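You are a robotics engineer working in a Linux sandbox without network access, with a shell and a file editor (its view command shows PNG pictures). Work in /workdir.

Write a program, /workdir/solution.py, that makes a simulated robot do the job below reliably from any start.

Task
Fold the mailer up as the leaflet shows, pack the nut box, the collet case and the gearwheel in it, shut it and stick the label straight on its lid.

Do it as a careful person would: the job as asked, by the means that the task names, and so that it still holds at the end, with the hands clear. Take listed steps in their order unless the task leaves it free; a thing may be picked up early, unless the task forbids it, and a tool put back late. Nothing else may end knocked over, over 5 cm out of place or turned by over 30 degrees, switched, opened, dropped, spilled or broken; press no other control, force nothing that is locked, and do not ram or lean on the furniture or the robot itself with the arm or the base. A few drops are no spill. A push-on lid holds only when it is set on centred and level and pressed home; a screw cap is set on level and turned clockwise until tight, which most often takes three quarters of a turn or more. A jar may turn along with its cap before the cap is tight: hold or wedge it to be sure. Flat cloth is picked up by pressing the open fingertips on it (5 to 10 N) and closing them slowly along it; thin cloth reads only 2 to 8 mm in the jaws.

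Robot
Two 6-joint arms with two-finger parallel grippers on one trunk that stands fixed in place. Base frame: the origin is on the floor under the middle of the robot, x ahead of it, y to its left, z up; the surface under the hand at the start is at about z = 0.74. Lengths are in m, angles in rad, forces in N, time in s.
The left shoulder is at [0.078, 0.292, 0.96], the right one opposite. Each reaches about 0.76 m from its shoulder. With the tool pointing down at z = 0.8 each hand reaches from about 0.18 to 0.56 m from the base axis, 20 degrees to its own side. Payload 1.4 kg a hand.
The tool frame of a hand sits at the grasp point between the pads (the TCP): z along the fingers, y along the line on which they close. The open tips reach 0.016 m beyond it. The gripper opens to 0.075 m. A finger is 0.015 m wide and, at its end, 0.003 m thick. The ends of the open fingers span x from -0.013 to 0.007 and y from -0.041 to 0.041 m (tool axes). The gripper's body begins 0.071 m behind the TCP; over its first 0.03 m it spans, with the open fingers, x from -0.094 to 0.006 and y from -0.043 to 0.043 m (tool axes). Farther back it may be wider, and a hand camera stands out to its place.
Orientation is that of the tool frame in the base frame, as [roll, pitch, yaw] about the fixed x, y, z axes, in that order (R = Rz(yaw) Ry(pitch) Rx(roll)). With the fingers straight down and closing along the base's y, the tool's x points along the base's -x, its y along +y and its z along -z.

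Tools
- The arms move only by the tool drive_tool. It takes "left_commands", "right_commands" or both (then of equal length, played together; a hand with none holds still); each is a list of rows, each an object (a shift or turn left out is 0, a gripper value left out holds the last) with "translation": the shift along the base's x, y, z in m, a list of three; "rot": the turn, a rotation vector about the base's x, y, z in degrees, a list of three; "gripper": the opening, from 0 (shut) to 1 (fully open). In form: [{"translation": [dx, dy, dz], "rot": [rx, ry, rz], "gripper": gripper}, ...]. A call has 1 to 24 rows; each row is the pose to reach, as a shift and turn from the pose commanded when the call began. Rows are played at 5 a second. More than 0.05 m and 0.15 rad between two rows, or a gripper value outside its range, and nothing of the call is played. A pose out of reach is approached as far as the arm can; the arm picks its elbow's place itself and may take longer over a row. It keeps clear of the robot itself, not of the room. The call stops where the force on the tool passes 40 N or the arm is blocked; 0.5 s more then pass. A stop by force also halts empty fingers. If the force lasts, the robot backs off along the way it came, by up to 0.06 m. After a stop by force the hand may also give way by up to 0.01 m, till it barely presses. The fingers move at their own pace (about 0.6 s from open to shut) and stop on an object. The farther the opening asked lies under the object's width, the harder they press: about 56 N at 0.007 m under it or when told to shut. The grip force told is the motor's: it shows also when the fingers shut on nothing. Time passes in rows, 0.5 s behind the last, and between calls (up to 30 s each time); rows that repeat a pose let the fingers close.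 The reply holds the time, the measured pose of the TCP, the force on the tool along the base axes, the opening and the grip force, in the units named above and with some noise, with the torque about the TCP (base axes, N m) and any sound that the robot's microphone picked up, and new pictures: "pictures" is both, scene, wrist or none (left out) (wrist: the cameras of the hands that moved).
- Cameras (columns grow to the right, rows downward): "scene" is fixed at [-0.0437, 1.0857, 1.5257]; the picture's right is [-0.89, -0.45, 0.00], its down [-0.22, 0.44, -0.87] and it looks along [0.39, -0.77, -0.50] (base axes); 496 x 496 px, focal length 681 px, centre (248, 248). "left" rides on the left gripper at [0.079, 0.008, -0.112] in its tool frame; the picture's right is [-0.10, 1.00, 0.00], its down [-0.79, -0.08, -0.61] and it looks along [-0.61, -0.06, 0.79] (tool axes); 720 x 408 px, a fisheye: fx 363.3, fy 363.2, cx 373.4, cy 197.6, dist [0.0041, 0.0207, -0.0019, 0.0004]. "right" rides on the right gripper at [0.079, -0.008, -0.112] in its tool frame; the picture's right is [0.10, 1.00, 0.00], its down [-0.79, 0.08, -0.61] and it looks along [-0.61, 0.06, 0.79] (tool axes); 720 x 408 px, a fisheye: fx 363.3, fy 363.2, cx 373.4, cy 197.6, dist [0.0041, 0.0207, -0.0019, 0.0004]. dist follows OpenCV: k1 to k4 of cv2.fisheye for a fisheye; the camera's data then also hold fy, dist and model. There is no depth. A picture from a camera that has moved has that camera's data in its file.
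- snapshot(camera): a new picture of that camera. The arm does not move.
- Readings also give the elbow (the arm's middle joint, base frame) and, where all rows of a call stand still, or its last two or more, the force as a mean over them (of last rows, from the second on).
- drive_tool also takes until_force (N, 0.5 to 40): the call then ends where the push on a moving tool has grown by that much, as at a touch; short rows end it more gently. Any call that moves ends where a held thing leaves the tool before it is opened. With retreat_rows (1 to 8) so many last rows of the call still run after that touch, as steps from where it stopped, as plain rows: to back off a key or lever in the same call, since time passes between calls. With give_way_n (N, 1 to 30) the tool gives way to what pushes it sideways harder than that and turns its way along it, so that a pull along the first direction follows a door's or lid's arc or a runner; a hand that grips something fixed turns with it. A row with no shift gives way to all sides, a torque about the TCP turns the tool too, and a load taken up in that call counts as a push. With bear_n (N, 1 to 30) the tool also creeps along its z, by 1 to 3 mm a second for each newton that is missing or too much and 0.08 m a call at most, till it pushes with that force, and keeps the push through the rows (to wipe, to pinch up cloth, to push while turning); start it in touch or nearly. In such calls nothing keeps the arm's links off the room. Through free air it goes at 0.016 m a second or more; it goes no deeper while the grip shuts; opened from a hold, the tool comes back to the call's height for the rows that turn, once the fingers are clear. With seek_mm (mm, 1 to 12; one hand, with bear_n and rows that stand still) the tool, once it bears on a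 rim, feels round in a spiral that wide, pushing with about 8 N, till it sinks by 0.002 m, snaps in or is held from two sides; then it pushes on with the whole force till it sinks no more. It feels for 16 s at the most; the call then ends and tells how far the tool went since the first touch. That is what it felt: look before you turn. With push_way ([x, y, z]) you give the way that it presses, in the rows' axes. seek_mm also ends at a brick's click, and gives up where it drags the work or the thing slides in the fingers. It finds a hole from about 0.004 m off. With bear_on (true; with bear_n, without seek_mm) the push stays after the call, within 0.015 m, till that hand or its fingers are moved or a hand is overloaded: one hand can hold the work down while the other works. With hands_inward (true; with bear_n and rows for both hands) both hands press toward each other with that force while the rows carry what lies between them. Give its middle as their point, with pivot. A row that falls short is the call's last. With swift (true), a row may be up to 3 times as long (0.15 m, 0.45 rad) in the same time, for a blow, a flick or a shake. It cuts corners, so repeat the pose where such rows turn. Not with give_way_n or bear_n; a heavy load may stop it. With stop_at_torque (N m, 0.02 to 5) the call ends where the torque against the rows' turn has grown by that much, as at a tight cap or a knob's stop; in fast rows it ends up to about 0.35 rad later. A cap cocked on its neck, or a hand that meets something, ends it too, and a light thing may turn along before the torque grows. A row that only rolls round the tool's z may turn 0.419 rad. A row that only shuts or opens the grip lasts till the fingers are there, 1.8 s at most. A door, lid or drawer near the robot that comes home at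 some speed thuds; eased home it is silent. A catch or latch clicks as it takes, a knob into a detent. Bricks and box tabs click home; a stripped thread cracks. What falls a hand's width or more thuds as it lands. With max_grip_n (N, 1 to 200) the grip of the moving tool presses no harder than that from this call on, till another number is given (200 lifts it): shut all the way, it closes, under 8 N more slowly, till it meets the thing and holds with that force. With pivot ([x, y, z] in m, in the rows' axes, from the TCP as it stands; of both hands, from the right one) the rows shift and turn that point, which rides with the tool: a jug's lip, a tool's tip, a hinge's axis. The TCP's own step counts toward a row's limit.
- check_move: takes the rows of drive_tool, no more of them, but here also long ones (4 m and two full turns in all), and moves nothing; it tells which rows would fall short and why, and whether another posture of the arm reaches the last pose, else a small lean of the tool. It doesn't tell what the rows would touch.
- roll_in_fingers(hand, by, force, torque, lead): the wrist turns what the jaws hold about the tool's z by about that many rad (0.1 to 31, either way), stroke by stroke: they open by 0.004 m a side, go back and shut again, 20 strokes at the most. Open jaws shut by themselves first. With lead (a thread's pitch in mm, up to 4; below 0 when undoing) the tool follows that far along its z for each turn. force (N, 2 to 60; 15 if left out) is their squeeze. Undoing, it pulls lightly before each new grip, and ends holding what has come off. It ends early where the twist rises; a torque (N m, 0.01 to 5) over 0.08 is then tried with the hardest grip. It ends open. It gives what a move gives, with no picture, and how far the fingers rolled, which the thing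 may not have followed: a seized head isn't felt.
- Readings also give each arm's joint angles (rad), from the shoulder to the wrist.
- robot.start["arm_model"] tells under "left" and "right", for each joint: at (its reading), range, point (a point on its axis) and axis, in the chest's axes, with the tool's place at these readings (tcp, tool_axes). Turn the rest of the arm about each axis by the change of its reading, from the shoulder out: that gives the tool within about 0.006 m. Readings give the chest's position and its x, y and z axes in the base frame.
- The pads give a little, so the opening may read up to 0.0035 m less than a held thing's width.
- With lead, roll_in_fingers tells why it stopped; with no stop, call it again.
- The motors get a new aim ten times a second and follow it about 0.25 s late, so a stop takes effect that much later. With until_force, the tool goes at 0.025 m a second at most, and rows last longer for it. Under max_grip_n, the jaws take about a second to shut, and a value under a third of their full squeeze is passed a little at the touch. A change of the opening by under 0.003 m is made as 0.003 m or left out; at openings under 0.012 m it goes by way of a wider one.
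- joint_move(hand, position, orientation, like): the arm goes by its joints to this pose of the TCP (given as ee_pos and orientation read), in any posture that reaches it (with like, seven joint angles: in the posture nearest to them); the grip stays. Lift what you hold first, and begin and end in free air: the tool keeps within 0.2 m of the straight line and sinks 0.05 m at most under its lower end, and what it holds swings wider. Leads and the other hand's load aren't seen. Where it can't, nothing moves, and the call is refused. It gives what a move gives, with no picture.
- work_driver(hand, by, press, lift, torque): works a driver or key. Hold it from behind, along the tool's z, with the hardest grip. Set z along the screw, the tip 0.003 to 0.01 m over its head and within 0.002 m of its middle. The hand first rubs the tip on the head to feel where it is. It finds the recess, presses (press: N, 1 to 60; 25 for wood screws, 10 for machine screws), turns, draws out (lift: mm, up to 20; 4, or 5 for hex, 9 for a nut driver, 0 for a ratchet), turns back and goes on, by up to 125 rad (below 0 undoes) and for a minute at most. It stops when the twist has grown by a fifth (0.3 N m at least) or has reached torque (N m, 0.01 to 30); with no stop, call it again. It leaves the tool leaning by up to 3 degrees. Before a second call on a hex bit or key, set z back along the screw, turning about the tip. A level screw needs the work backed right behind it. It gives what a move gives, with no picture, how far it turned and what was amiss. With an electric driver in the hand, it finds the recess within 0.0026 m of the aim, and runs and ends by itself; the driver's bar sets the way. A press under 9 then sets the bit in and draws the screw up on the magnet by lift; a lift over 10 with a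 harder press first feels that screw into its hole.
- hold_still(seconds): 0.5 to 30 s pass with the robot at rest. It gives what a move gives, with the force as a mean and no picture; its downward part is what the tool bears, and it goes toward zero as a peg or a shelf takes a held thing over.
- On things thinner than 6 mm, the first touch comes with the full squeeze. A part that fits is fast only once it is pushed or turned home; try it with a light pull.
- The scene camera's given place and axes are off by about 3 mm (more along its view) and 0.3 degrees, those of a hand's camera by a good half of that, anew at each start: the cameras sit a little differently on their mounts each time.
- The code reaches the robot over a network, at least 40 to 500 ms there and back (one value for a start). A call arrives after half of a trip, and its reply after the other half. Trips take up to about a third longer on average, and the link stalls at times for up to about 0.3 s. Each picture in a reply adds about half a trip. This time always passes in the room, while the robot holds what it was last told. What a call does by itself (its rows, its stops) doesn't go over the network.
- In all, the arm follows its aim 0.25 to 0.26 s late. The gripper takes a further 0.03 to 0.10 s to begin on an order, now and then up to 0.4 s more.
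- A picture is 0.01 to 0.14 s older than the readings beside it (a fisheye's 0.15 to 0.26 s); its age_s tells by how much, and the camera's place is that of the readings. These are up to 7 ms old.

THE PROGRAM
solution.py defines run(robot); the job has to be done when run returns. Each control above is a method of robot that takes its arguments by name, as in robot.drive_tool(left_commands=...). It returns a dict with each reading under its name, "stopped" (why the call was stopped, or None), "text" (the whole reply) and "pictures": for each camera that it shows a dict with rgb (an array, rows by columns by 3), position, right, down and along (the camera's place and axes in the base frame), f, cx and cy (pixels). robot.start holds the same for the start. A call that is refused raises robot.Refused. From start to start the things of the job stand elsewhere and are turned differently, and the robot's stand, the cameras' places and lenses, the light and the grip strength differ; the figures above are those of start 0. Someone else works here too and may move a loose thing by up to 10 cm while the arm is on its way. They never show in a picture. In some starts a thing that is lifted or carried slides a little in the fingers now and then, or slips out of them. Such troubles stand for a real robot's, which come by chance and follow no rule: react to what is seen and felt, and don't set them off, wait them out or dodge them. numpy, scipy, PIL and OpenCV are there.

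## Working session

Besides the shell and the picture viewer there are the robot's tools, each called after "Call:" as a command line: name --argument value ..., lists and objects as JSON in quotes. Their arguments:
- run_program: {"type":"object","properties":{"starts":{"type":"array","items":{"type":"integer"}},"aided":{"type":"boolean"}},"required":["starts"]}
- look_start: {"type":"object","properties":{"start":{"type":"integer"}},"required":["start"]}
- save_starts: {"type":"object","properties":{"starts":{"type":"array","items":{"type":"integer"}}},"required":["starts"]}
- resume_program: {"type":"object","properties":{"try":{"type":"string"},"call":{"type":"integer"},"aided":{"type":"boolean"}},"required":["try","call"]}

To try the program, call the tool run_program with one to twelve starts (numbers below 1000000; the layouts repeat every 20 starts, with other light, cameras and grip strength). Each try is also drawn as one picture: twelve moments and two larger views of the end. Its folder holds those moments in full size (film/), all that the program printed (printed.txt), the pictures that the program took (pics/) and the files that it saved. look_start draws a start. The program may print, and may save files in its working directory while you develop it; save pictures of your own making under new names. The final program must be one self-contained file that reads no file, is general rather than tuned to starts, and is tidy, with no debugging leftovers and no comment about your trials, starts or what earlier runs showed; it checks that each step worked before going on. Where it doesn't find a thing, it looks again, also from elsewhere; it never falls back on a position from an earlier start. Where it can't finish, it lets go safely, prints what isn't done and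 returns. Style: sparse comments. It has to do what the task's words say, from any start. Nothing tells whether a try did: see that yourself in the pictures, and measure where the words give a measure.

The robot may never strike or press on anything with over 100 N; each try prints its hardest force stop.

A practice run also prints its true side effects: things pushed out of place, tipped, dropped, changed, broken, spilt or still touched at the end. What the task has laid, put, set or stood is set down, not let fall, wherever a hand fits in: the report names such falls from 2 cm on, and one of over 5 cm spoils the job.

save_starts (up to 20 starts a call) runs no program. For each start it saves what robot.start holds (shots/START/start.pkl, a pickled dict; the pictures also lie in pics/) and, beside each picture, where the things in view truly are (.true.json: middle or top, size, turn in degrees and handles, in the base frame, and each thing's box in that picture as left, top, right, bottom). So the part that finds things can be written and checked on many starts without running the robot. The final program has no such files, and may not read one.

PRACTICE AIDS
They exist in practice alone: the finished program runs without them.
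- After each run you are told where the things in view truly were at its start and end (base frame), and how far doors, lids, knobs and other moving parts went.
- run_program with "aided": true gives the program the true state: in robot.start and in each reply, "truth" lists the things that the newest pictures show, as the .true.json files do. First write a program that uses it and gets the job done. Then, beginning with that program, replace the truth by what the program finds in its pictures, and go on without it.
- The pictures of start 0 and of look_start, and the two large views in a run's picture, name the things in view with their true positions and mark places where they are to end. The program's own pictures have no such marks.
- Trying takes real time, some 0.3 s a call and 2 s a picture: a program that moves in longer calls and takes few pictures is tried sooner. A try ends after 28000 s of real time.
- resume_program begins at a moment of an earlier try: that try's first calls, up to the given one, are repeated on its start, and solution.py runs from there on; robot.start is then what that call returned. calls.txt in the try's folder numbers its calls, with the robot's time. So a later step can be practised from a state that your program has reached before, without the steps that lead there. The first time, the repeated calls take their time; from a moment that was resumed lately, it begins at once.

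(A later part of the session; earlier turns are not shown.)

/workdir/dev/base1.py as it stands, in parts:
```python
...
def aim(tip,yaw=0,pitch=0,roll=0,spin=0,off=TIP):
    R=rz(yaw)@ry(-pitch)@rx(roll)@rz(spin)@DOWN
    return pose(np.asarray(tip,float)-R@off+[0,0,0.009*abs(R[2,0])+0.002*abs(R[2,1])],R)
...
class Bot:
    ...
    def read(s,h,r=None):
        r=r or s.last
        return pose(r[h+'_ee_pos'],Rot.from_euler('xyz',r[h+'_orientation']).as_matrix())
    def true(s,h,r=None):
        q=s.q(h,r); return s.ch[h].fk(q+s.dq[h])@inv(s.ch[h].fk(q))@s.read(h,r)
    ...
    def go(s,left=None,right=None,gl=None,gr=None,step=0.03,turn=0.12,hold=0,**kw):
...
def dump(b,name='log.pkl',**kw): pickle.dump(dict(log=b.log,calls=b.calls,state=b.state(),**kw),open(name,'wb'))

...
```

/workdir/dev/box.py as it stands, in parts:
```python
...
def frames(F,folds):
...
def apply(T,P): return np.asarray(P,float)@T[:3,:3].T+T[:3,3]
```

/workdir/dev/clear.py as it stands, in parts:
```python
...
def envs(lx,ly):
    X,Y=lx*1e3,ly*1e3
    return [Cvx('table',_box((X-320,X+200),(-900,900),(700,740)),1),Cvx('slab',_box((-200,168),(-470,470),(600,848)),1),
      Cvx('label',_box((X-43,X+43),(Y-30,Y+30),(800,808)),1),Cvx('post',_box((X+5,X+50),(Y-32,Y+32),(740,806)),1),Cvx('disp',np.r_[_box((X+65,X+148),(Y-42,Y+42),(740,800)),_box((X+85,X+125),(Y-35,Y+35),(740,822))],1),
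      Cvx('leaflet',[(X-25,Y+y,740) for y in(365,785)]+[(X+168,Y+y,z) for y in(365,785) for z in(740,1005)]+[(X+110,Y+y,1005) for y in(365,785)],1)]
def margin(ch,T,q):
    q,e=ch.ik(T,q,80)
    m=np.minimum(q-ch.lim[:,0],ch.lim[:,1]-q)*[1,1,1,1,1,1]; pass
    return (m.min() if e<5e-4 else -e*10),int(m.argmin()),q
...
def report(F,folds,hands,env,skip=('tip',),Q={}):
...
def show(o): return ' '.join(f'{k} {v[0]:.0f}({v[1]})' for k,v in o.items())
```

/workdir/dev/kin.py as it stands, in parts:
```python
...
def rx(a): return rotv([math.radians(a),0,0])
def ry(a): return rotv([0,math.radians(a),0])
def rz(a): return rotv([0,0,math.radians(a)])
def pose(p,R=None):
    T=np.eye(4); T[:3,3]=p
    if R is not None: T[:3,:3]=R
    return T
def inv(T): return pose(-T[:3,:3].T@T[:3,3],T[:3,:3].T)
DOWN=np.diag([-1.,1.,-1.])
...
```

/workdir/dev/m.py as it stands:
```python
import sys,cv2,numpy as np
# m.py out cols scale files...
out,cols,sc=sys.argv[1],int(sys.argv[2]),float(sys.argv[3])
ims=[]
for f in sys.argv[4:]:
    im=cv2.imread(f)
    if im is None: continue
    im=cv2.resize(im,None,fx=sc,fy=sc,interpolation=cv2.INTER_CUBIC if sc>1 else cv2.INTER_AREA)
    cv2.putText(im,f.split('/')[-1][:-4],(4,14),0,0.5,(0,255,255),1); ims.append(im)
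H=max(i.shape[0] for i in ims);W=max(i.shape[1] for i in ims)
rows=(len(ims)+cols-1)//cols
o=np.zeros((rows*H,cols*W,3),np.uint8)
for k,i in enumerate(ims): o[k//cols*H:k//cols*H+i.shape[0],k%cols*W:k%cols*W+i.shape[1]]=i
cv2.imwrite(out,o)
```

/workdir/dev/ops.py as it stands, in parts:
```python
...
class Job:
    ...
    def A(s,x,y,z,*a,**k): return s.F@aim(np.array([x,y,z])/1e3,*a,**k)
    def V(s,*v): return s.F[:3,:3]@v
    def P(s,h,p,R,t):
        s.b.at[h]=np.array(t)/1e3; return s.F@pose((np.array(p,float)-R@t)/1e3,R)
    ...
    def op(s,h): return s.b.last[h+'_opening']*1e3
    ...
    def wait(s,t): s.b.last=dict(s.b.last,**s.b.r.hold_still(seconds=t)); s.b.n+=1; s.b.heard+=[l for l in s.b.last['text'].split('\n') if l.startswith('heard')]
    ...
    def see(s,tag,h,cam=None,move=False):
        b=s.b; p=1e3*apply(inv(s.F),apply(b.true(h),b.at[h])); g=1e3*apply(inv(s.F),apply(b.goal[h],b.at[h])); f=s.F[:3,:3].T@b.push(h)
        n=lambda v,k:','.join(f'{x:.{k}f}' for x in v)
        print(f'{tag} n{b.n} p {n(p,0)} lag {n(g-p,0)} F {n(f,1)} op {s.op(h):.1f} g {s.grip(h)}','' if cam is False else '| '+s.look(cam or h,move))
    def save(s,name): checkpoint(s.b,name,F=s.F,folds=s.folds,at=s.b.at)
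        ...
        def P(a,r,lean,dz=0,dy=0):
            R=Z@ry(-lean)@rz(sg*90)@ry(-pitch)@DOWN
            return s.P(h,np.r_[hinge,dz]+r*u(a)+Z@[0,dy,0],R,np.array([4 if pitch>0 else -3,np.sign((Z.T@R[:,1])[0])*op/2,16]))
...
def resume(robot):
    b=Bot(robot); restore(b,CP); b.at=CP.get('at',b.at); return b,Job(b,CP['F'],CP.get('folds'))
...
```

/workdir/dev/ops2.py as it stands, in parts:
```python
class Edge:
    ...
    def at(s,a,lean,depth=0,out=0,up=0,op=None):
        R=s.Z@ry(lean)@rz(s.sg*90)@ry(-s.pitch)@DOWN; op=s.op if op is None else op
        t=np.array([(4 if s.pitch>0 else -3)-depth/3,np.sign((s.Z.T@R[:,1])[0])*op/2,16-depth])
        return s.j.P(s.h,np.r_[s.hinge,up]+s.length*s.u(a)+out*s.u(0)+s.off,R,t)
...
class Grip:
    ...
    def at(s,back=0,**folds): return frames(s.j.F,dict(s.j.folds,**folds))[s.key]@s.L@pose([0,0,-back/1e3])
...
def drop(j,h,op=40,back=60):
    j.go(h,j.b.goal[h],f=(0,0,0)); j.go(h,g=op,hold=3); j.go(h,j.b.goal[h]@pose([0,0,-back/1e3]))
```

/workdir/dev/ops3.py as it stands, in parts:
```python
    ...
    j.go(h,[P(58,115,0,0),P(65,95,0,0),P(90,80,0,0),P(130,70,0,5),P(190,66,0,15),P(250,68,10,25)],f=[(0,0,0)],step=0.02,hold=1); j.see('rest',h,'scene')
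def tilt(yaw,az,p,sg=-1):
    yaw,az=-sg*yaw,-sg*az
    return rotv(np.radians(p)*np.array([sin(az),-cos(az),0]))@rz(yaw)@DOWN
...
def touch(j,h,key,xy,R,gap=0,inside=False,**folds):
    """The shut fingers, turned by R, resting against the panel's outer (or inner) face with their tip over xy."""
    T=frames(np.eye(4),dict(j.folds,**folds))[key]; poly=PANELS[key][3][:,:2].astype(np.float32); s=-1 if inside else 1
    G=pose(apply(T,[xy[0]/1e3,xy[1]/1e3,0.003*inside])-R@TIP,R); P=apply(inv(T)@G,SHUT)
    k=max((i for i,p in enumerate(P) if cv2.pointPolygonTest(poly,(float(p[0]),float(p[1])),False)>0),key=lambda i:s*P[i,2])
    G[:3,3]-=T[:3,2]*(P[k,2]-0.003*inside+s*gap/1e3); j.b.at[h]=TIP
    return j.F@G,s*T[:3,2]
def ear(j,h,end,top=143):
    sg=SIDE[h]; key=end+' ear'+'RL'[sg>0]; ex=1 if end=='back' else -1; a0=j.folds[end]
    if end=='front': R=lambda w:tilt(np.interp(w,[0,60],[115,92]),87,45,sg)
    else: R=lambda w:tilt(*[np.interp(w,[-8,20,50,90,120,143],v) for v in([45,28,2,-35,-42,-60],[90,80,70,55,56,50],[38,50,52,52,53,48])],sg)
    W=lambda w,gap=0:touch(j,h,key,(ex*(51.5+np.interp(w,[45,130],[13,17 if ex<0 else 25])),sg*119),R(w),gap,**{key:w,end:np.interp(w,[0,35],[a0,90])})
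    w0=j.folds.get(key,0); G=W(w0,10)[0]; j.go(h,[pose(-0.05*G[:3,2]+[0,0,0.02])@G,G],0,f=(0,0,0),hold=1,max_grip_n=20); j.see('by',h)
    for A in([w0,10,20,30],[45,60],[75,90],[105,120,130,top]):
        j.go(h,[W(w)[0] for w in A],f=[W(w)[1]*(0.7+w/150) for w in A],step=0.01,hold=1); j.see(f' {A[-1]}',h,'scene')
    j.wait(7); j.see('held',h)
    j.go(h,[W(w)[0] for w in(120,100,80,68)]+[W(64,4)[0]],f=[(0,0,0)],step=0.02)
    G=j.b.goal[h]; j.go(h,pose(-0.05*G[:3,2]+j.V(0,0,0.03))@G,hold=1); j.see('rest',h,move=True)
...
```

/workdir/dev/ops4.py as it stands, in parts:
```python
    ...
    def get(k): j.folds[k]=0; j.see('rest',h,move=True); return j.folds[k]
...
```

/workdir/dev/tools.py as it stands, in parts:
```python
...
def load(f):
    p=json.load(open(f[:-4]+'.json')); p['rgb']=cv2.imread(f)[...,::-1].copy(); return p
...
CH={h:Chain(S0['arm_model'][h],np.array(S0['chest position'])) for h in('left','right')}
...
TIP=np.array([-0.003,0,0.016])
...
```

```bash
cd /workdir/dev; cat tools.py clear.py cam.py flat.py e17.py; head -c 600 arm.py; ls ../runs/080_start9 ../runs/080_start9/film; ls ../start0/pics ../shots/9 ../shots/9/pics
```

```text
import json,pickle,glob,sys
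exec(open('/workdir/dev/kin.py').read()); exec(open('/workdir/dev/cam.py').read())
np.set_printoptions(suppress=True,precision=4,linewidth=200)
def load(f):
    p=json.load(open(f[:-4]+'.json')); p['rgb']=cv2.imread(f)[...,::-1].copy(); return p
def save(n,im): cv2.imwrite('/workdir/v/'+n,np.ascontiguousarray(im[...,::-1]))
S0=pickle.load(open('/workdir/shots/0/start.pkl','rb'))
CH={h:Chain(S0['arm_model'][h],np.array(S0['chest position'])) for h in('left','right')}
exec(open('/workdir/dev/box.py').read()); exec(open('/workdir/dev/clear.py').read())
TIP=np.array([-0.003,0,0.016])
def aim(tip,yaw=0,pitch=0,roll=0,spin=0,off=TIP):
    R=rz(yaw)@ry(-pitch)@rx(roll)@rz(spin)@DOWN
    return pose(np.asarray(tip,float)-R@off+[0,0,0.009*abs(R[2,0])+0.002*abs(R[2,1])],R)
from scipy.spatial import ConvexHull
import itertools
def _box(x,y,z): return np.array(list(itertools.product(x,y,z)),float)
def _cyl(c,r,z): return np.array([(c+r*math.cos(a),r*math.sin(a),k) for a in np.arange(8)*math.pi/4+math.pi/8 for k in z])
class Cvx:
    def __init__(s,name,V,step=0.007):
        s.name=name; s.V=np.array(V)/1e3; H=ConvexHull(s.V); s.E=np.unique(np.round(H.equations,6),axis=0); P=[]
        for t in H.simplices:
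            a,b,c=s.V[t]; n=int(max(np.linalg.norm(a-b),np.linalg.norm(a-c),np.linalg.norm(b-c))/step)+1
            P+=[a+(b-a)*i/n+(c-a)*j/n for i in range(n+1) for j in range(n+1-i)]
        P=np.array(P); s.P=P[np.unique(np.round(P/step*1.5),axis=0,return_index=True)[1]]; s.P=np.r_[s.P,s.V]
    def d(s,P): return (P@s.E[:,:3].T+s.E[:,3]).max(1)
def _fing(sg):
    sec=lambda z,x,t:[(a,sg*b,z) for a in(x,4) for b in(0,t)]
    return [Cvx('tip',sec(16,-9,3)+sec(0,-22,6),0.004),Cvx('fing',sec(0,-22,6)+sec(-20,-42,10),0.005),Cvx('fing2',sec(-20,-42,10)+sec(-44,-75,17)),Cvx('root',_box((-97,5),(0,sg*29),(-62,-44)))]
FING={sg:_fing(sg) for sg in(1,-1)}
BODY=[Cvx('rail',_box((-94,8),(-44,44),(-84,-58))),Cvx('motor',np.r_[_cyl(-44,33,(-84,-175)),_box((-94,-75),(-15,15),(-84,-108))],0.01),Cvx('stalk',_box((-15,80),(-12,12),(-135,-118)),0.01),Cvx('cam',_box((66,100),(-22,22),(-136,-102))),Cvx('wrist',_box((-84,-4),(-45,45),(-275,-175)),0.015)]
def pieces(T,op): return [(c,T@pose([0,sg*op/2,0])) for sg in(1,-1) for c in FING[sg]]+[(c,T) for c in BODY]
def cloud(pc): return np.concatenate([apply(T,c.P) for c,T in pc])
def dist(pc,P,skip=()):
    best=(9,None,0)
    for c,T in pc:
        if c.name in skip: continue
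        d=c.d(apply(inv(T),P)); i=d.argmin()
        if d[i]<best[0]: best=(d[i],c.name,i)
    return best
def _grid(poly):
    g=np.array(list(itertools.product(np.arange(-0.3,0.3,0.006),repeat=2)),np.float32); pl=poly[:,:2].astype(np.float32)
    lo,hi=pl.min(0),pl.max(0); g=g[((g>=lo)&(g<=hi)).all(1)]
    g=[p for p in g if cv2.pointPolygonTest(pl,(float(p[0]),float(p[1])),False)>0]
    for a,b in zip(pl,np.roll(pl,1,0)): g+=list(np.linspace(a,b,int(np.linalg.norm(a-b)/0.004)+2))
    return np.c_[np.array(g),np.full(len(g),0.0015)]
GRID={k:_grid(v[3]) for k,v in PANELS.items()}
def envs(lx,ly):
    X,Y=lx*1e3,ly*1e3
    return [Cvx('table',_box((X-320,X+200),(-900,900),(700,740)),1),Cvx('slab',_box((-200,168),(-470,470),(600,848)),1),
      Cvx('label',_box((X-43,X+43),(Y-30,Y+30),(800,808)),1),Cvx('post',_box((X+5,X+50),(Y-32,Y+32),(740,806)),1),Cvx('disp',np.r_[_box((X+65,X+148),(Y-42,Y+42),(740,800)),_box((X+85,X+125),(Y-35,Y+35),(740,822))],1),
      Cvx('leaflet',[(X-25,Y+y,740) for y in(365,785)]+[(X+168,Y+y,z) for y in(365,785) for z in(740,1005)]+[(X+110,Y+y,1005) for y in(365,785)],1)]
def margin(ch,T,q):
    q,e=ch.ik(T,q,80)
    m=np.minimum(q-ch.lim[:,0],ch.lim[:,1]-q)*[1,1,1,1,1,1]; pass
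    return (m.min() if e<5e-4 else -e*10),int(m.argmin()),q
def draw(items,name='a.png',c=(0.35,0,0.82),sc=1100,W=470):
    out=[]
    for ax in([[0,-1,0],[-1,0,0]],[[0,-1,0],[0,0,-1]],[[1,0,0],[0,0,-1]]):
        im=np.full((W,W,3),255,np.uint8); px=lambda P:np.int32((np.asarray(P)-c)@np.array(ax).T*sc+W/2)
        for P,col,hull in items:
            u=px(P); cv2.polylines(im,[cv2.convexHull(u) if hull else u],True,col,1,cv2.LINE_AA)
        out.append(im)
    return np.hstack(out)
def scene_items(F,folds,hands,env=[]):
    T=frames(F,folds); it=[(apply(T[k],v[3]),(190,120,30),0) for k,v in PANELS.items()]+[(c.V,(0,150,0),1) for c in env]
    for h,(G,op) in hands.items(): it+=[(apply(T,c.V),(200,0,0) if h=='left' else (0,0,200),1) for c,T in pieces(G,op)]
    return it
def report(F,folds,hands,env,skip=('tip',),Q={}):
    T=frames(F,folds); names=np.concatenate([[k]*len(g) for k,g in GRID.items()]); B=np.concatenate([apply(T[k],g) for k,g in GRID.items()])
    pc={h:pieces(*v) for h,v in hands.items()}; o={}
    for h in pc:
        d,n,i=dist(pc[h],B,skip); o[h[0]+'box']=(d*1e3-1.5,f'{n}-{names[i]}')
        P=cloud([c for c in pc[h] if c[0].name not in('tip','fing')]); d,n,i=dist([(c,np.eye(4)) for c in env],P); o[h[0]+'env']=(d*1e3,n)
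        m,j,q=margin(CH[h],hands[h][0],Q.get(h,CH[h].q0)); o[h[0]+'ik']=(math.degrees(m),f'j{j+1}')
    if len(pc)==2:
        d,n,i=dist(pc['left'],cloud(pc['right'])); o['hh']=(d*1e3,n)
    return o
def show(o): return ' '.join(f'{k} {v[0]:.0f}({v[1]})' for k,v in o.items())
def cam_pose(p):
    R=np.array([p['right'],p['down'],p['along']],float).T
    u,_,vt=np.linalg.svd(R)
    return pose(p['position'],u@vt)
def project(p,X,C):
    Y=(np.asarray(X,float)-C[:3,3])@C[:3,:3]
    if p.get('model')=='fisheye':
        r=np.hypot(Y[...,0],Y[...,1])+1e-12; t=np.arctan2(r,Y[...,2]); k=p['dist']; t2=t*t
        d=t*(1+t2*(k[0]+t2*(k[1]+t2*(k[2]+t2*k[3]))))/r
        return np.stack([p['cx']+p['f']*d*Y[...,0],p['cy']+p['fy']*d*Y[...,1]],-1)
    z=np.maximum(Y[...,2],1e-3)
    return np.stack([p['cx']+p['f']*Y[...,0]/z,p['cy']+p['f']*Y[...,1]/z],-1)
def rays(p,uv,C):
    uv=np.asarray(uv,float)
    x=(uv[...,0]-p['cx'])/p['f']; y=(uv[...,1]-p['cy'])/p.get('fy',p['f'])
    if p.get('model')=='fisheye':
        d=np.hypot(x,y)+1e-12; t=d.copy(); k=p['dist']
        for _ in range(8):
            t2=t*t; t=d/(1+t2*(k[0]+t2*(k[1]+t2*(k[2]+t2*k[3]))))
        v=np.stack([np.sin(t)*x/d,np.sin(t)*y/d,np.cos(t)],-1)
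    else:
        v=np.stack([x,y,np.ones_like(x)],-1); v/=np.linalg.norm(v,axis=-1,keepdims=True)
    return v@C[:3,:3].T
def on_plane(p,uv,C,z):
    v=rays(p,uv,C); return C[:3,3]+v*((z-C[2,3])/v[...,2])[...,None]
def top_view(p,C,F,x0,x1,y0,y1,res):
    X,Y=np.meshgrid(np.arange(x1,x0,-res),np.arange(y1,y0,-res),indexing='ij')
    P=np.stack([X,Y,0*X],-1)@F[:3,:3].T+F[:3,3]
    uv=project(p,P,C).astype(np.float32)
    return cv2.remap(p['rgb'],uv[...,0],uv[...,1],cv2.INTER_CUBIC)
HALF=np.array([(-116.5,10),(-116.5,80),(-114.5,80),(-112,105),(-99,128),(-57,128),(-53,128),(-53,148.3),(-49,148.3),(-46.5,218.1),(46.5,218.1),(49,148.3),(53,148.3),(53,128),(57,128),(99,128),(112,105),(114.5,80),(118.5,76),(121,83),(128,97),(141,113),(157,125),(165,128),(190,128),(209,72.5),(215.5,72.5),(215.5,68),(258,68),(266,65),(272,59),(275,50),(275,0)])*1e-3
def outline(step=0.005):
    P=[];N=[]
    for sg in(1,-1):
        for a,b in zip(HALF[:-1],HALF[1:]):
            L=np.linalg.norm(b-a)
            if L<0.011: continue
            t=(b-a)/L; n=np.array([-t[1],t[0]])
            for u in np.linspace(0.003,L-0.003,max(2,int(L/step))):
                P.append((a+t*u)*[1,sg]); N.append(n*[1,sg])
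    return np.array(P),np.array(N)
def cardness(rgb):
    f=cv2.GaussianBlur(rgb.astype(np.float32),(0,0),0.7)
    return (f[...,0]-f[...,1])/(f.sum(-1)+30), f.sum(-1)/3
def fit_flat(p,C,F,it=(40,25,15,10,6,4,3,3)):
    P,N=outline(); P3=np.c_[P,np.full(len(P),0.0005)]@F[:3,:3].T+F[:3,3]; N3=np.c_[N,0*N[:,0]]@F[:3,:3].T
    f=cv2.GaussianBlur(p['rgb'].astype(np.float32),(0,0),0.7); H,W=f.shape[:2]
    card=f[...,0]-f[...,1]; br=f.sum(-1)/3
    C=C.copy()
    for w in it:
        uv=project(p,P3,C); T3=np.cross([0,0,1],N3); t=project(p,P3+1e-3*T3,C)-uv; n=np.c_[t[:,1],-t[:,0]]; n/=np.linalg.norm(n,axis=1)[:,None]
        n*=np.sign(((project(p,P3+1e-3*N3,C)-uv)*n).sum(1))[:,None]
        s=np.arange(-w-3,w+3.1,0.5); Q=(uv[:,None]+s[None,:,None]*n[:,None]).astype(np.float32)
        v=cv2.remap(card,Q[...,0],Q[...,1],cv2.INTER_LINEAR); b=cv2.remap(br,Q[...,0],Q[...,1],cv2.INTER_LINEAR)
        g=v[:,:-4]-v[:,4:]; ss=s[2:-2]
        k=np.clip(g[:,4:-4].argmax(1)+4,5,len(ss)-6); i=np.arange(len(k))
        wg=np.maximum(np.stack([g[i,k+j] for j in range(-4,5)],1)-0.4*g[i,k][:,None],0)+1e-9
        d=ss[k]+0.5*(wg*np.arange(-4,5)).sum(1)/wg.sum(1)
        ok=(g[i,k]>15)&(v[i,k+6]<-15)&(v[i,k-2]>5)&(uv[:,0]>4)&(uv[:,0]<W-5)&(uv[:,1]>4)&(uv[:,1]<H-5)
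        tg=uv+d[:,None]*n
        for _ in range(3):
            u0=project(p,P3,C); r=((tg-u0)*n).sum(1); Jm=[]
            for j in range(6):
                e=np.zeros(6); e[j]=1e-5
                Jm.append(((project(p,P3,C@pose(e[:3],rotv(e[3:])))-u0)*n).sum(1)/1e-5)
            Jm=np.array(Jm).T; wt=ok/(1+(r/(0.25*w))**2)
            Hs=Jm.T@(Jm*wt[:,None])
            e=np.linalg.solve(Hs+np.diag([1e4*w]*3+[1e3*w]*3),Jm.T@(wt*r)); C=C@pose(e[:3],rotv(e[3:]))
    return C,r,ok,uv,Hs
def run(robot):
    b=Bot(robot); rng=np.random.default_rng(0); D=[]
    b.go(left=pose([0.3,0.45,1.0],DOWN),right=pose([0.38,-0.2,0.85],DOWN),hold=2); h='right'; q0=b.q(h); A=b.cmd[h]
    while len(D)<700:
        w=rng.uniform([0.08,-0.55,0.86],[0.27,0.08,1.08]); R=tilt(rng.uniform(-110,110),rng.uniform(-180,180),rng.uniform(0,60),-1)
        p=w+0.264*R[:,2]
        if p[0]<0.24 or p[2]<0.755 or p[2]>0.92: continue
        G=pose(p,R); q,e=b.ch[h].ik(G,q0,80)
        if e>1e-4: continue
        r=robot.check_move(right_commands=[{'translation':(p-A[:3,3]).tolist(),'rot':np.degrees(logr(R@A[:3,:3].T)).tolist()}])
        D.append((G,q,r['text']))
    pickle.dump(D,open('body.pkl','wb')); print(D[0][2][:600])
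ARM={'left': {'at': [0.41068, 0.06301, 0.0, 1.5865, 1.49226, 1.56853, 0.41225], 'range': [[-2.58309, 3.01942], [-1.53589, 2.05949], [0.0, 0.0], [0.03491, 3.05433], [-1.53589, 1.53589], [0.03491, 3.10669], [-2.05949, 2.05949]], 'point': [[0.06, 0.3, -0.0409], [0.0783, 0.292, 0.0], [0.0783, 0.292, 0.0], [0.0936, 0.2854, 0.2635], [0.3218, 0.186, 0.304], [0.358, 0.1702, 0.23], [0.3218, 0.1859, 0.1947]], 'axis': [[0.0, 0.0, -1.0], [0.3992, 0.9169, 0.0], [0.0, 0.0, 0.0], [0.3992, 0.9169, 0.0], [0.3992, 0.9169, 0.0], [0.9169, -0.3992, -0.0002], [0.0011, 0.002, 1.0]], 'slides': [False, False, False, F../runs/080_start9:
calls.txt
cp_i.pkl
cp_n1.pkl
cp_n2.pkl
cp_o.pkl
film
film.png
log.pkl
pics
printed.txt
solution.py

../runs/080_start9/film:
00_459s.png
01_484s.png
02_484s.png
03_510s.png
04_510s.png
05_538s.png
06_538s.png
07_567s.png
08_567s.png
09_598s.png
10_598s.png
11_625s.png
../shots/9:
pics
start.pkl

../shots/9/pics:
000_left.json
000_left.png
000_left.true.json
000_right.json
000_right.png
000_right.true.json
000_scene.json
000_scene.png
000_scene.true.json

../start0/pics:
000_left.json
000_left.png
000_right.json
000_right.png
000_scene.json
000_scene.png
```

```bash
cd /workdir; cat shots/9/pics/000_scene.true.json | python3 -c "
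import json,sys
for t in json.load(sys.stdin): print(t)
" | cut -c1-260
```

```text
time_s
things
```

```bash
cd /workdir; python3 -c "
import json,sys
for t in json.load(open('shots/9/pics/000_scene.true.json'))['things']: print(t)
" | cut -c1-230; cd dev; python3 m.py ../v/a.png 2 1.0 ../runs/080_start9/film/11_625s.png ../shots/9/pics/000_scene.png
```

```text
{'name': 'mailer', 'centre': [0.38, -0.086, 0.741], 'size': [0.166, 0.103, 0.003], 'yaw': -84.0, 'tilt': 0, 'foot_top_z': [0.74, 0.743], 'box': [272, 230, 342, 287]}
{'name': 'nut box', 'centre': [0.446, 0.284, 0.748], 'size': [0.056, 0.036, 0.017], 'yaw': 22.0, 'tilt': 0, 'foot_top_z': [0.74, 0.757], 'box': [167, 344, 203, 369]}
{'name': 'mailer inside', 'top': [0.384, -0.085, 0.743], 'size': [0.122, 0.076], 'yaw': -84.0}
{'name': 'collet case', 'centre': [0.367, 0.377, 0.748], 'size': [0.06, 0.038, 0.017], 'yaw': -94.0, 'tilt': 0, 'foot_top_z': [0.74, 0.757], 'box': [170, 395, 211, 438]}
{'name': 'gearwheel', 'centre': [0.304, 0.219, 0.748], 'size': [0.039, 0.039, 0.017], 'yaw': -131.0, 'tilt': 0, 'foot_top_z': [0.74, 0.757], 'box': [260, 354, 283, 377]}
{'name': 'label', 'centre': [0.56, -0.28, 0.806], 'size': [0.06, 0.085, 0.0], 'yaw': -90.0, 'tilt': 0, 'foot_top_z': [0.805, 0.806], 'box': [260, 162, 299, 182]}
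{'name': 'mailer left inner wall', 'centre': [0.36, 0.1, 0.741], 'handles': [[0.357, 0.124, 0.741]], 'moves': 'turns', 'axis': [0.99, 0.11, 0.0], 'pivot': [0.363, 0.068, 0.741], 'now': -0.0, 'shut_open': [90.0, 0.0], 'box': [249, 
{'name': 'mailer front wall', 'centre': [0.296, -0.095, 0.741], 'moves': 'turns', 'axis': [-0.11, 0.99, 0.0], 'pivot': [0.328, -0.091, 0.741], 'now': 0.0, 'shut_open': [90.0, 0.0], 'box': [319, 242, 369, 296]}
{'name': 'mailer left wall top', 'centre': [0.364, 0.065, 0.741], 'moves': 'turns', 'axis': [0.99, 0.11, 0.0], 'pivot': [0.364, 0.062, 0.741], 'now': -0.0, 'shut_open': [90.0, 0.0], 'box': [260, 293, 306, 309]}
{'name': 'mailer left front ear', 'centre': [0.287, 0.007, 0.741], 'handles': [[0.289, 0.025, 0.741]], 'moves': 'turns', 'axis': [0.99, 0.11, 0.0], 'pivot': [0.287, -0.015, 0.741], 'now': -0.0, 'shut_open': [90.0, 0.0], 'box': [31
{'name': 'mailer left outer wall', 'centre': [0.367, 0.03, 0.741], 'moves': 'turns', 'axis': [0.99, 0.11, 0.0], 'pivot': [0.371, -0.003, 0.741], 'now': -0.0, 'shut_open': [90.0, 0.0], 'box': [260, 273, 318, 308]}
{'name': 'mailer right front ear', 'centre': [0.308, -0.197, 0.741], 'handles': [[0.314, -0.213, 0.741]], 'moves': 'turns', 'axis': [-0.99, -0.11, 0.0], 'pivot': [0.304, -0.174, 0.741], 'now': -0.0, 'shut_open': [90.0, 0.0], 'box'
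{'name': 'mailer left back ear', 'centre': [0.451, 0.025, 0.741], 'handles': [[0.445, 0.041, 0.741]], 'moves': 'turns', 'axis': [0.99, 0.11, 0.0], 'pivot': [0.455, 0.003, 0.741], 'now': 0.0, 'shut_open': [90.0, 0.0], 'box': [252, 
{'name': 'mailer right outer wall', 'centre': [0.392, -0.201, 0.741], 'moves': 'turns', 'axis': [-0.99, -0.11, 0.0], 'pivot': [0.388, -0.169, 0.741], 'now': -0.0, 'shut_open': [90.0, 0.0], 'box': [300, 220, 350, 241]}
{'name': 'mailer back wall', 'centre': [0.463, -0.077, 0.741], 'moves': 'turns', 'axis': [0.11, -0.99, 0.0], 'pivot': [0.431, -0.08, 0.741], 'now': -0.0, 'shut_open': [90.0, 0.0], 'box': [252, 226, 299, 272]}
{'name': 'leaflet', 'centre': [0.634, 0.293, 0.873], 'size': [0.42, 0.193, 0.265], 'yaw': -91.0, 'tilt': 0, 'foot_top_z': [0.74, 1.005], 'box': [0, 150, 208, 429]}
```

View /workdir/runs/080_start9/film/11_625s.png

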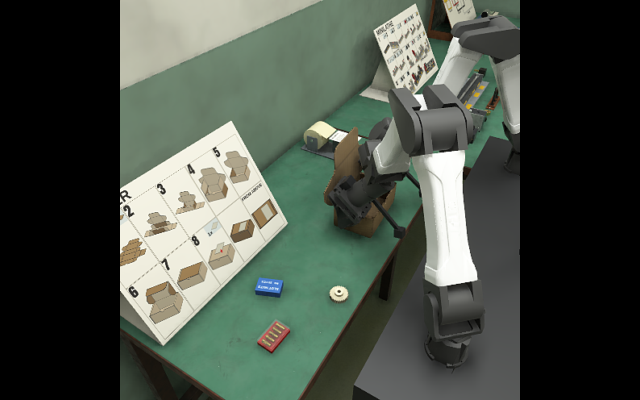

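```bash
cd /workdir/dev; cat > an18.py <<'E'
exec(open('tools.py').read())
def sin(a): return math.sin(math.radians(a))
def cos(a): return math.cos(math.radians(a))
TRAY={'front':89,'back':89}
for n in 'LR': TRAY.update({'front ear'+n:90,'back ear'+n:90,'outer'+n:90,'top'+n:90,'inner'+n:90})
def flapgrip(F,h,phi,d,L=0,r=38,deep=16,flip=1):
    sg=1 if h=='left' else -1
    z=np.array([-cos(d),-sg*sin(d),0]); y=np.array([0,0,sg*flip*1.]); R=np.c_[np.cross(y,z),y,z]
    return frames(F,dict(TRAY,lid=L,flap=phi))['flap']@pose(np.array([0.2155+r/1e3,sg*(0.068-deep/1e3),0.0015])-R@TIP,R)
if __name__=='__main__':
  for h in('left','right'):
    for yc in(-0.15,-0.05,0.05):
      for flip in(1,-1):
        for d in(45,60,75):
            F=pose([0.365,yc,0.74]); o=[]; q=CH[h].q0
            for phi in(0,30,60,90,120,150):
                G=flapgrip(F,h,phi,d,flip=flip); m,k,q=margin(CH[h],G,q); o.append(f'{math.degrees(m):4.0f}j{k+1}')
            print(h,yc,flip,d,' '.join(o),np.round(flapgrip(F,h,0,d,flip=flip)[:3,0],1))
E
python3 an18.py
```

```text
left -0.15 1 45  -31j6  -16j6    7j6   -8j4 -169j4 -296j3 [ 0.  -0.7  0.7]
left -0.15 1 60  -47j6  -20j6    8j6    0j4  -83j4 -149j4 [ 0.  -0.5  0.9]
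left -0.15 1 75  -79j6  -34j6    5j6    6j4  -23j4  -52j4 [ 0.  -0.3  1. ]
left -0.15 -1 45   45j4   70j3   46j3    0j4 -197j4 -275j2 [-0.   0.7 -0.7]
left -0.15 -1 60   43j5   59j3   38j4  -10j4 -151j4 -503j1 [-0.   0.5 -0.9]
left -0.15 -1 75   33j5   45j5   25j4   -8j4  -80j4 -184j4 [-0.   0.3 -1. ]
left -0.05 1 45   -2j6    2j6   12j6  -53j4 -237j3 -254j1 [ 0.  -0.7  0.7]
left -0.05 1 60  -12j6    1j6   13j6  -28j4 -138j4 -227j4 [ 0.  -0.5  0.9]
left -0.05 1 75  -46j6  -14j6   10j6   -5j4  -56j4  -97j4 [ 0.  -0.3  1. ]
left -0.05 -1 45   44j4   53j3   27j3  -58j4 -183j2 -199j1 [-0.   0.7 -0.7]
left -0.05 -1 60   35j5   45j3   24j3  -66j4 -325j1 -268j1 [-0.   0.5 -0.9]
left -0.05 -1 75   23j5   32j5   22j4  -48j4 -187j4 -253j1 [-0.   0.3 -1. ]
left 0.05 1 45   19j6   19j6   19j3  -79j4 -323j3 -189j4 [ 0.  -0.7  0.7]
left 0.05 1 60   22j6   22j6   24j6  -37j4 -176j4 -299j3 [ 0.  -0.5  0.9]
left 0.05 1 75   13j5   14j5   15j5  -11j4  -94j4 -168j4 [ 0.  -0.3  1. ]
left 0.05 -1 45   34j4   45j3   14j3 -124j3 -278j2 -285j2 [-0.   0.7 -0.7]
left 0.05 -1 60   29j5   35j5   15j3 -112j3 -264j1 -267j1 [-0.   0.5 -0.9]
left 0.05 -1 75   14j5   17j5   19j3  -67j4 -244j3 -312j3 [-0.   0.3 -1. ]
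right -0.15 1 45   20j4   38j5   23j3  -58j4 -256j4 -214j4 [0.  0.7 0.7]
right -0.15 1 60   16j4   24j5   16j5  -22j4 -285j4 -362j4 [0.  0.5 0.9]
right -0.15 1 75    3j4   13j5    6j5  -13j4 -201j4 -158j4 [0.  0.3 1. ]
right -0.15 -1 45   18j4   28j6   12j3 -144j3 -298j3 -393j2 [-0.  -0.7 -0.7]
right -0.15 -1 60   13j4   12j6   14j6  -96j3 -241j3 -296j5 [-0.  -0.5 -0.9]
right -0.15 -1 75   -9j4  -48j6  -89j6  -70j5 -249j3 -284j3 [-0.  -0.3 -1. ]
right -0.05 1 45   19j6   19j6   19j3  -79j4 -325j3 -211j5 [0.  0.7 0.7]
right -0.05 1 60   22j6   22j6   24j6  -37j4 -176j4 -298j3 [0.  0.5 0.9]
right -0.05 1 75   13j5   14j5   15j5  -11j4  -94j4 -168j4 [0.  0.3 1. ]
right -0.05 -1 45   34j4   45j3   14j3 -123j3 -266j2 -277j4 [-0.  -0.7 -0.7]
right -0.05 -1 60   29j5   35j5   15j3 -111j3 -277j2 -274j2 [-0.  -0.5 -0.9]
right -0.05 -1 75   14j5   17j5   19j3  -67j4 -243j3 -312j3 [-0.  -0.3 -1. ]
right 0.05 1 45   -2j6    2j6   12j6  -53j4 -237j3 -255j1 [0.  0.7 0.7]
right 0.05 1 60  -12j6    1j6   13j6  -28j4 -138j4 -227j4 [0.  0.5 0.9]
right 0.05 1 75  -46j6  -14j6   10j6   -5j4  -56j4  -97j4 [0.  0.3 1. ]
right 0.05 -1 45   44j4   53j3   27j3  -58j4 -170j2 -199j1 [-0.  -0.7 -0.7]
right 0.05 -1 60   35j5   45j3   24j3  -66j4 -354j1 -268j1 [-0.  -0.5 -0.9]
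right 0.05 -1 75   23j5   32j5   22j4  -48j4 -186j4 -254j1 [-0.  -0.3 -1. ]
```

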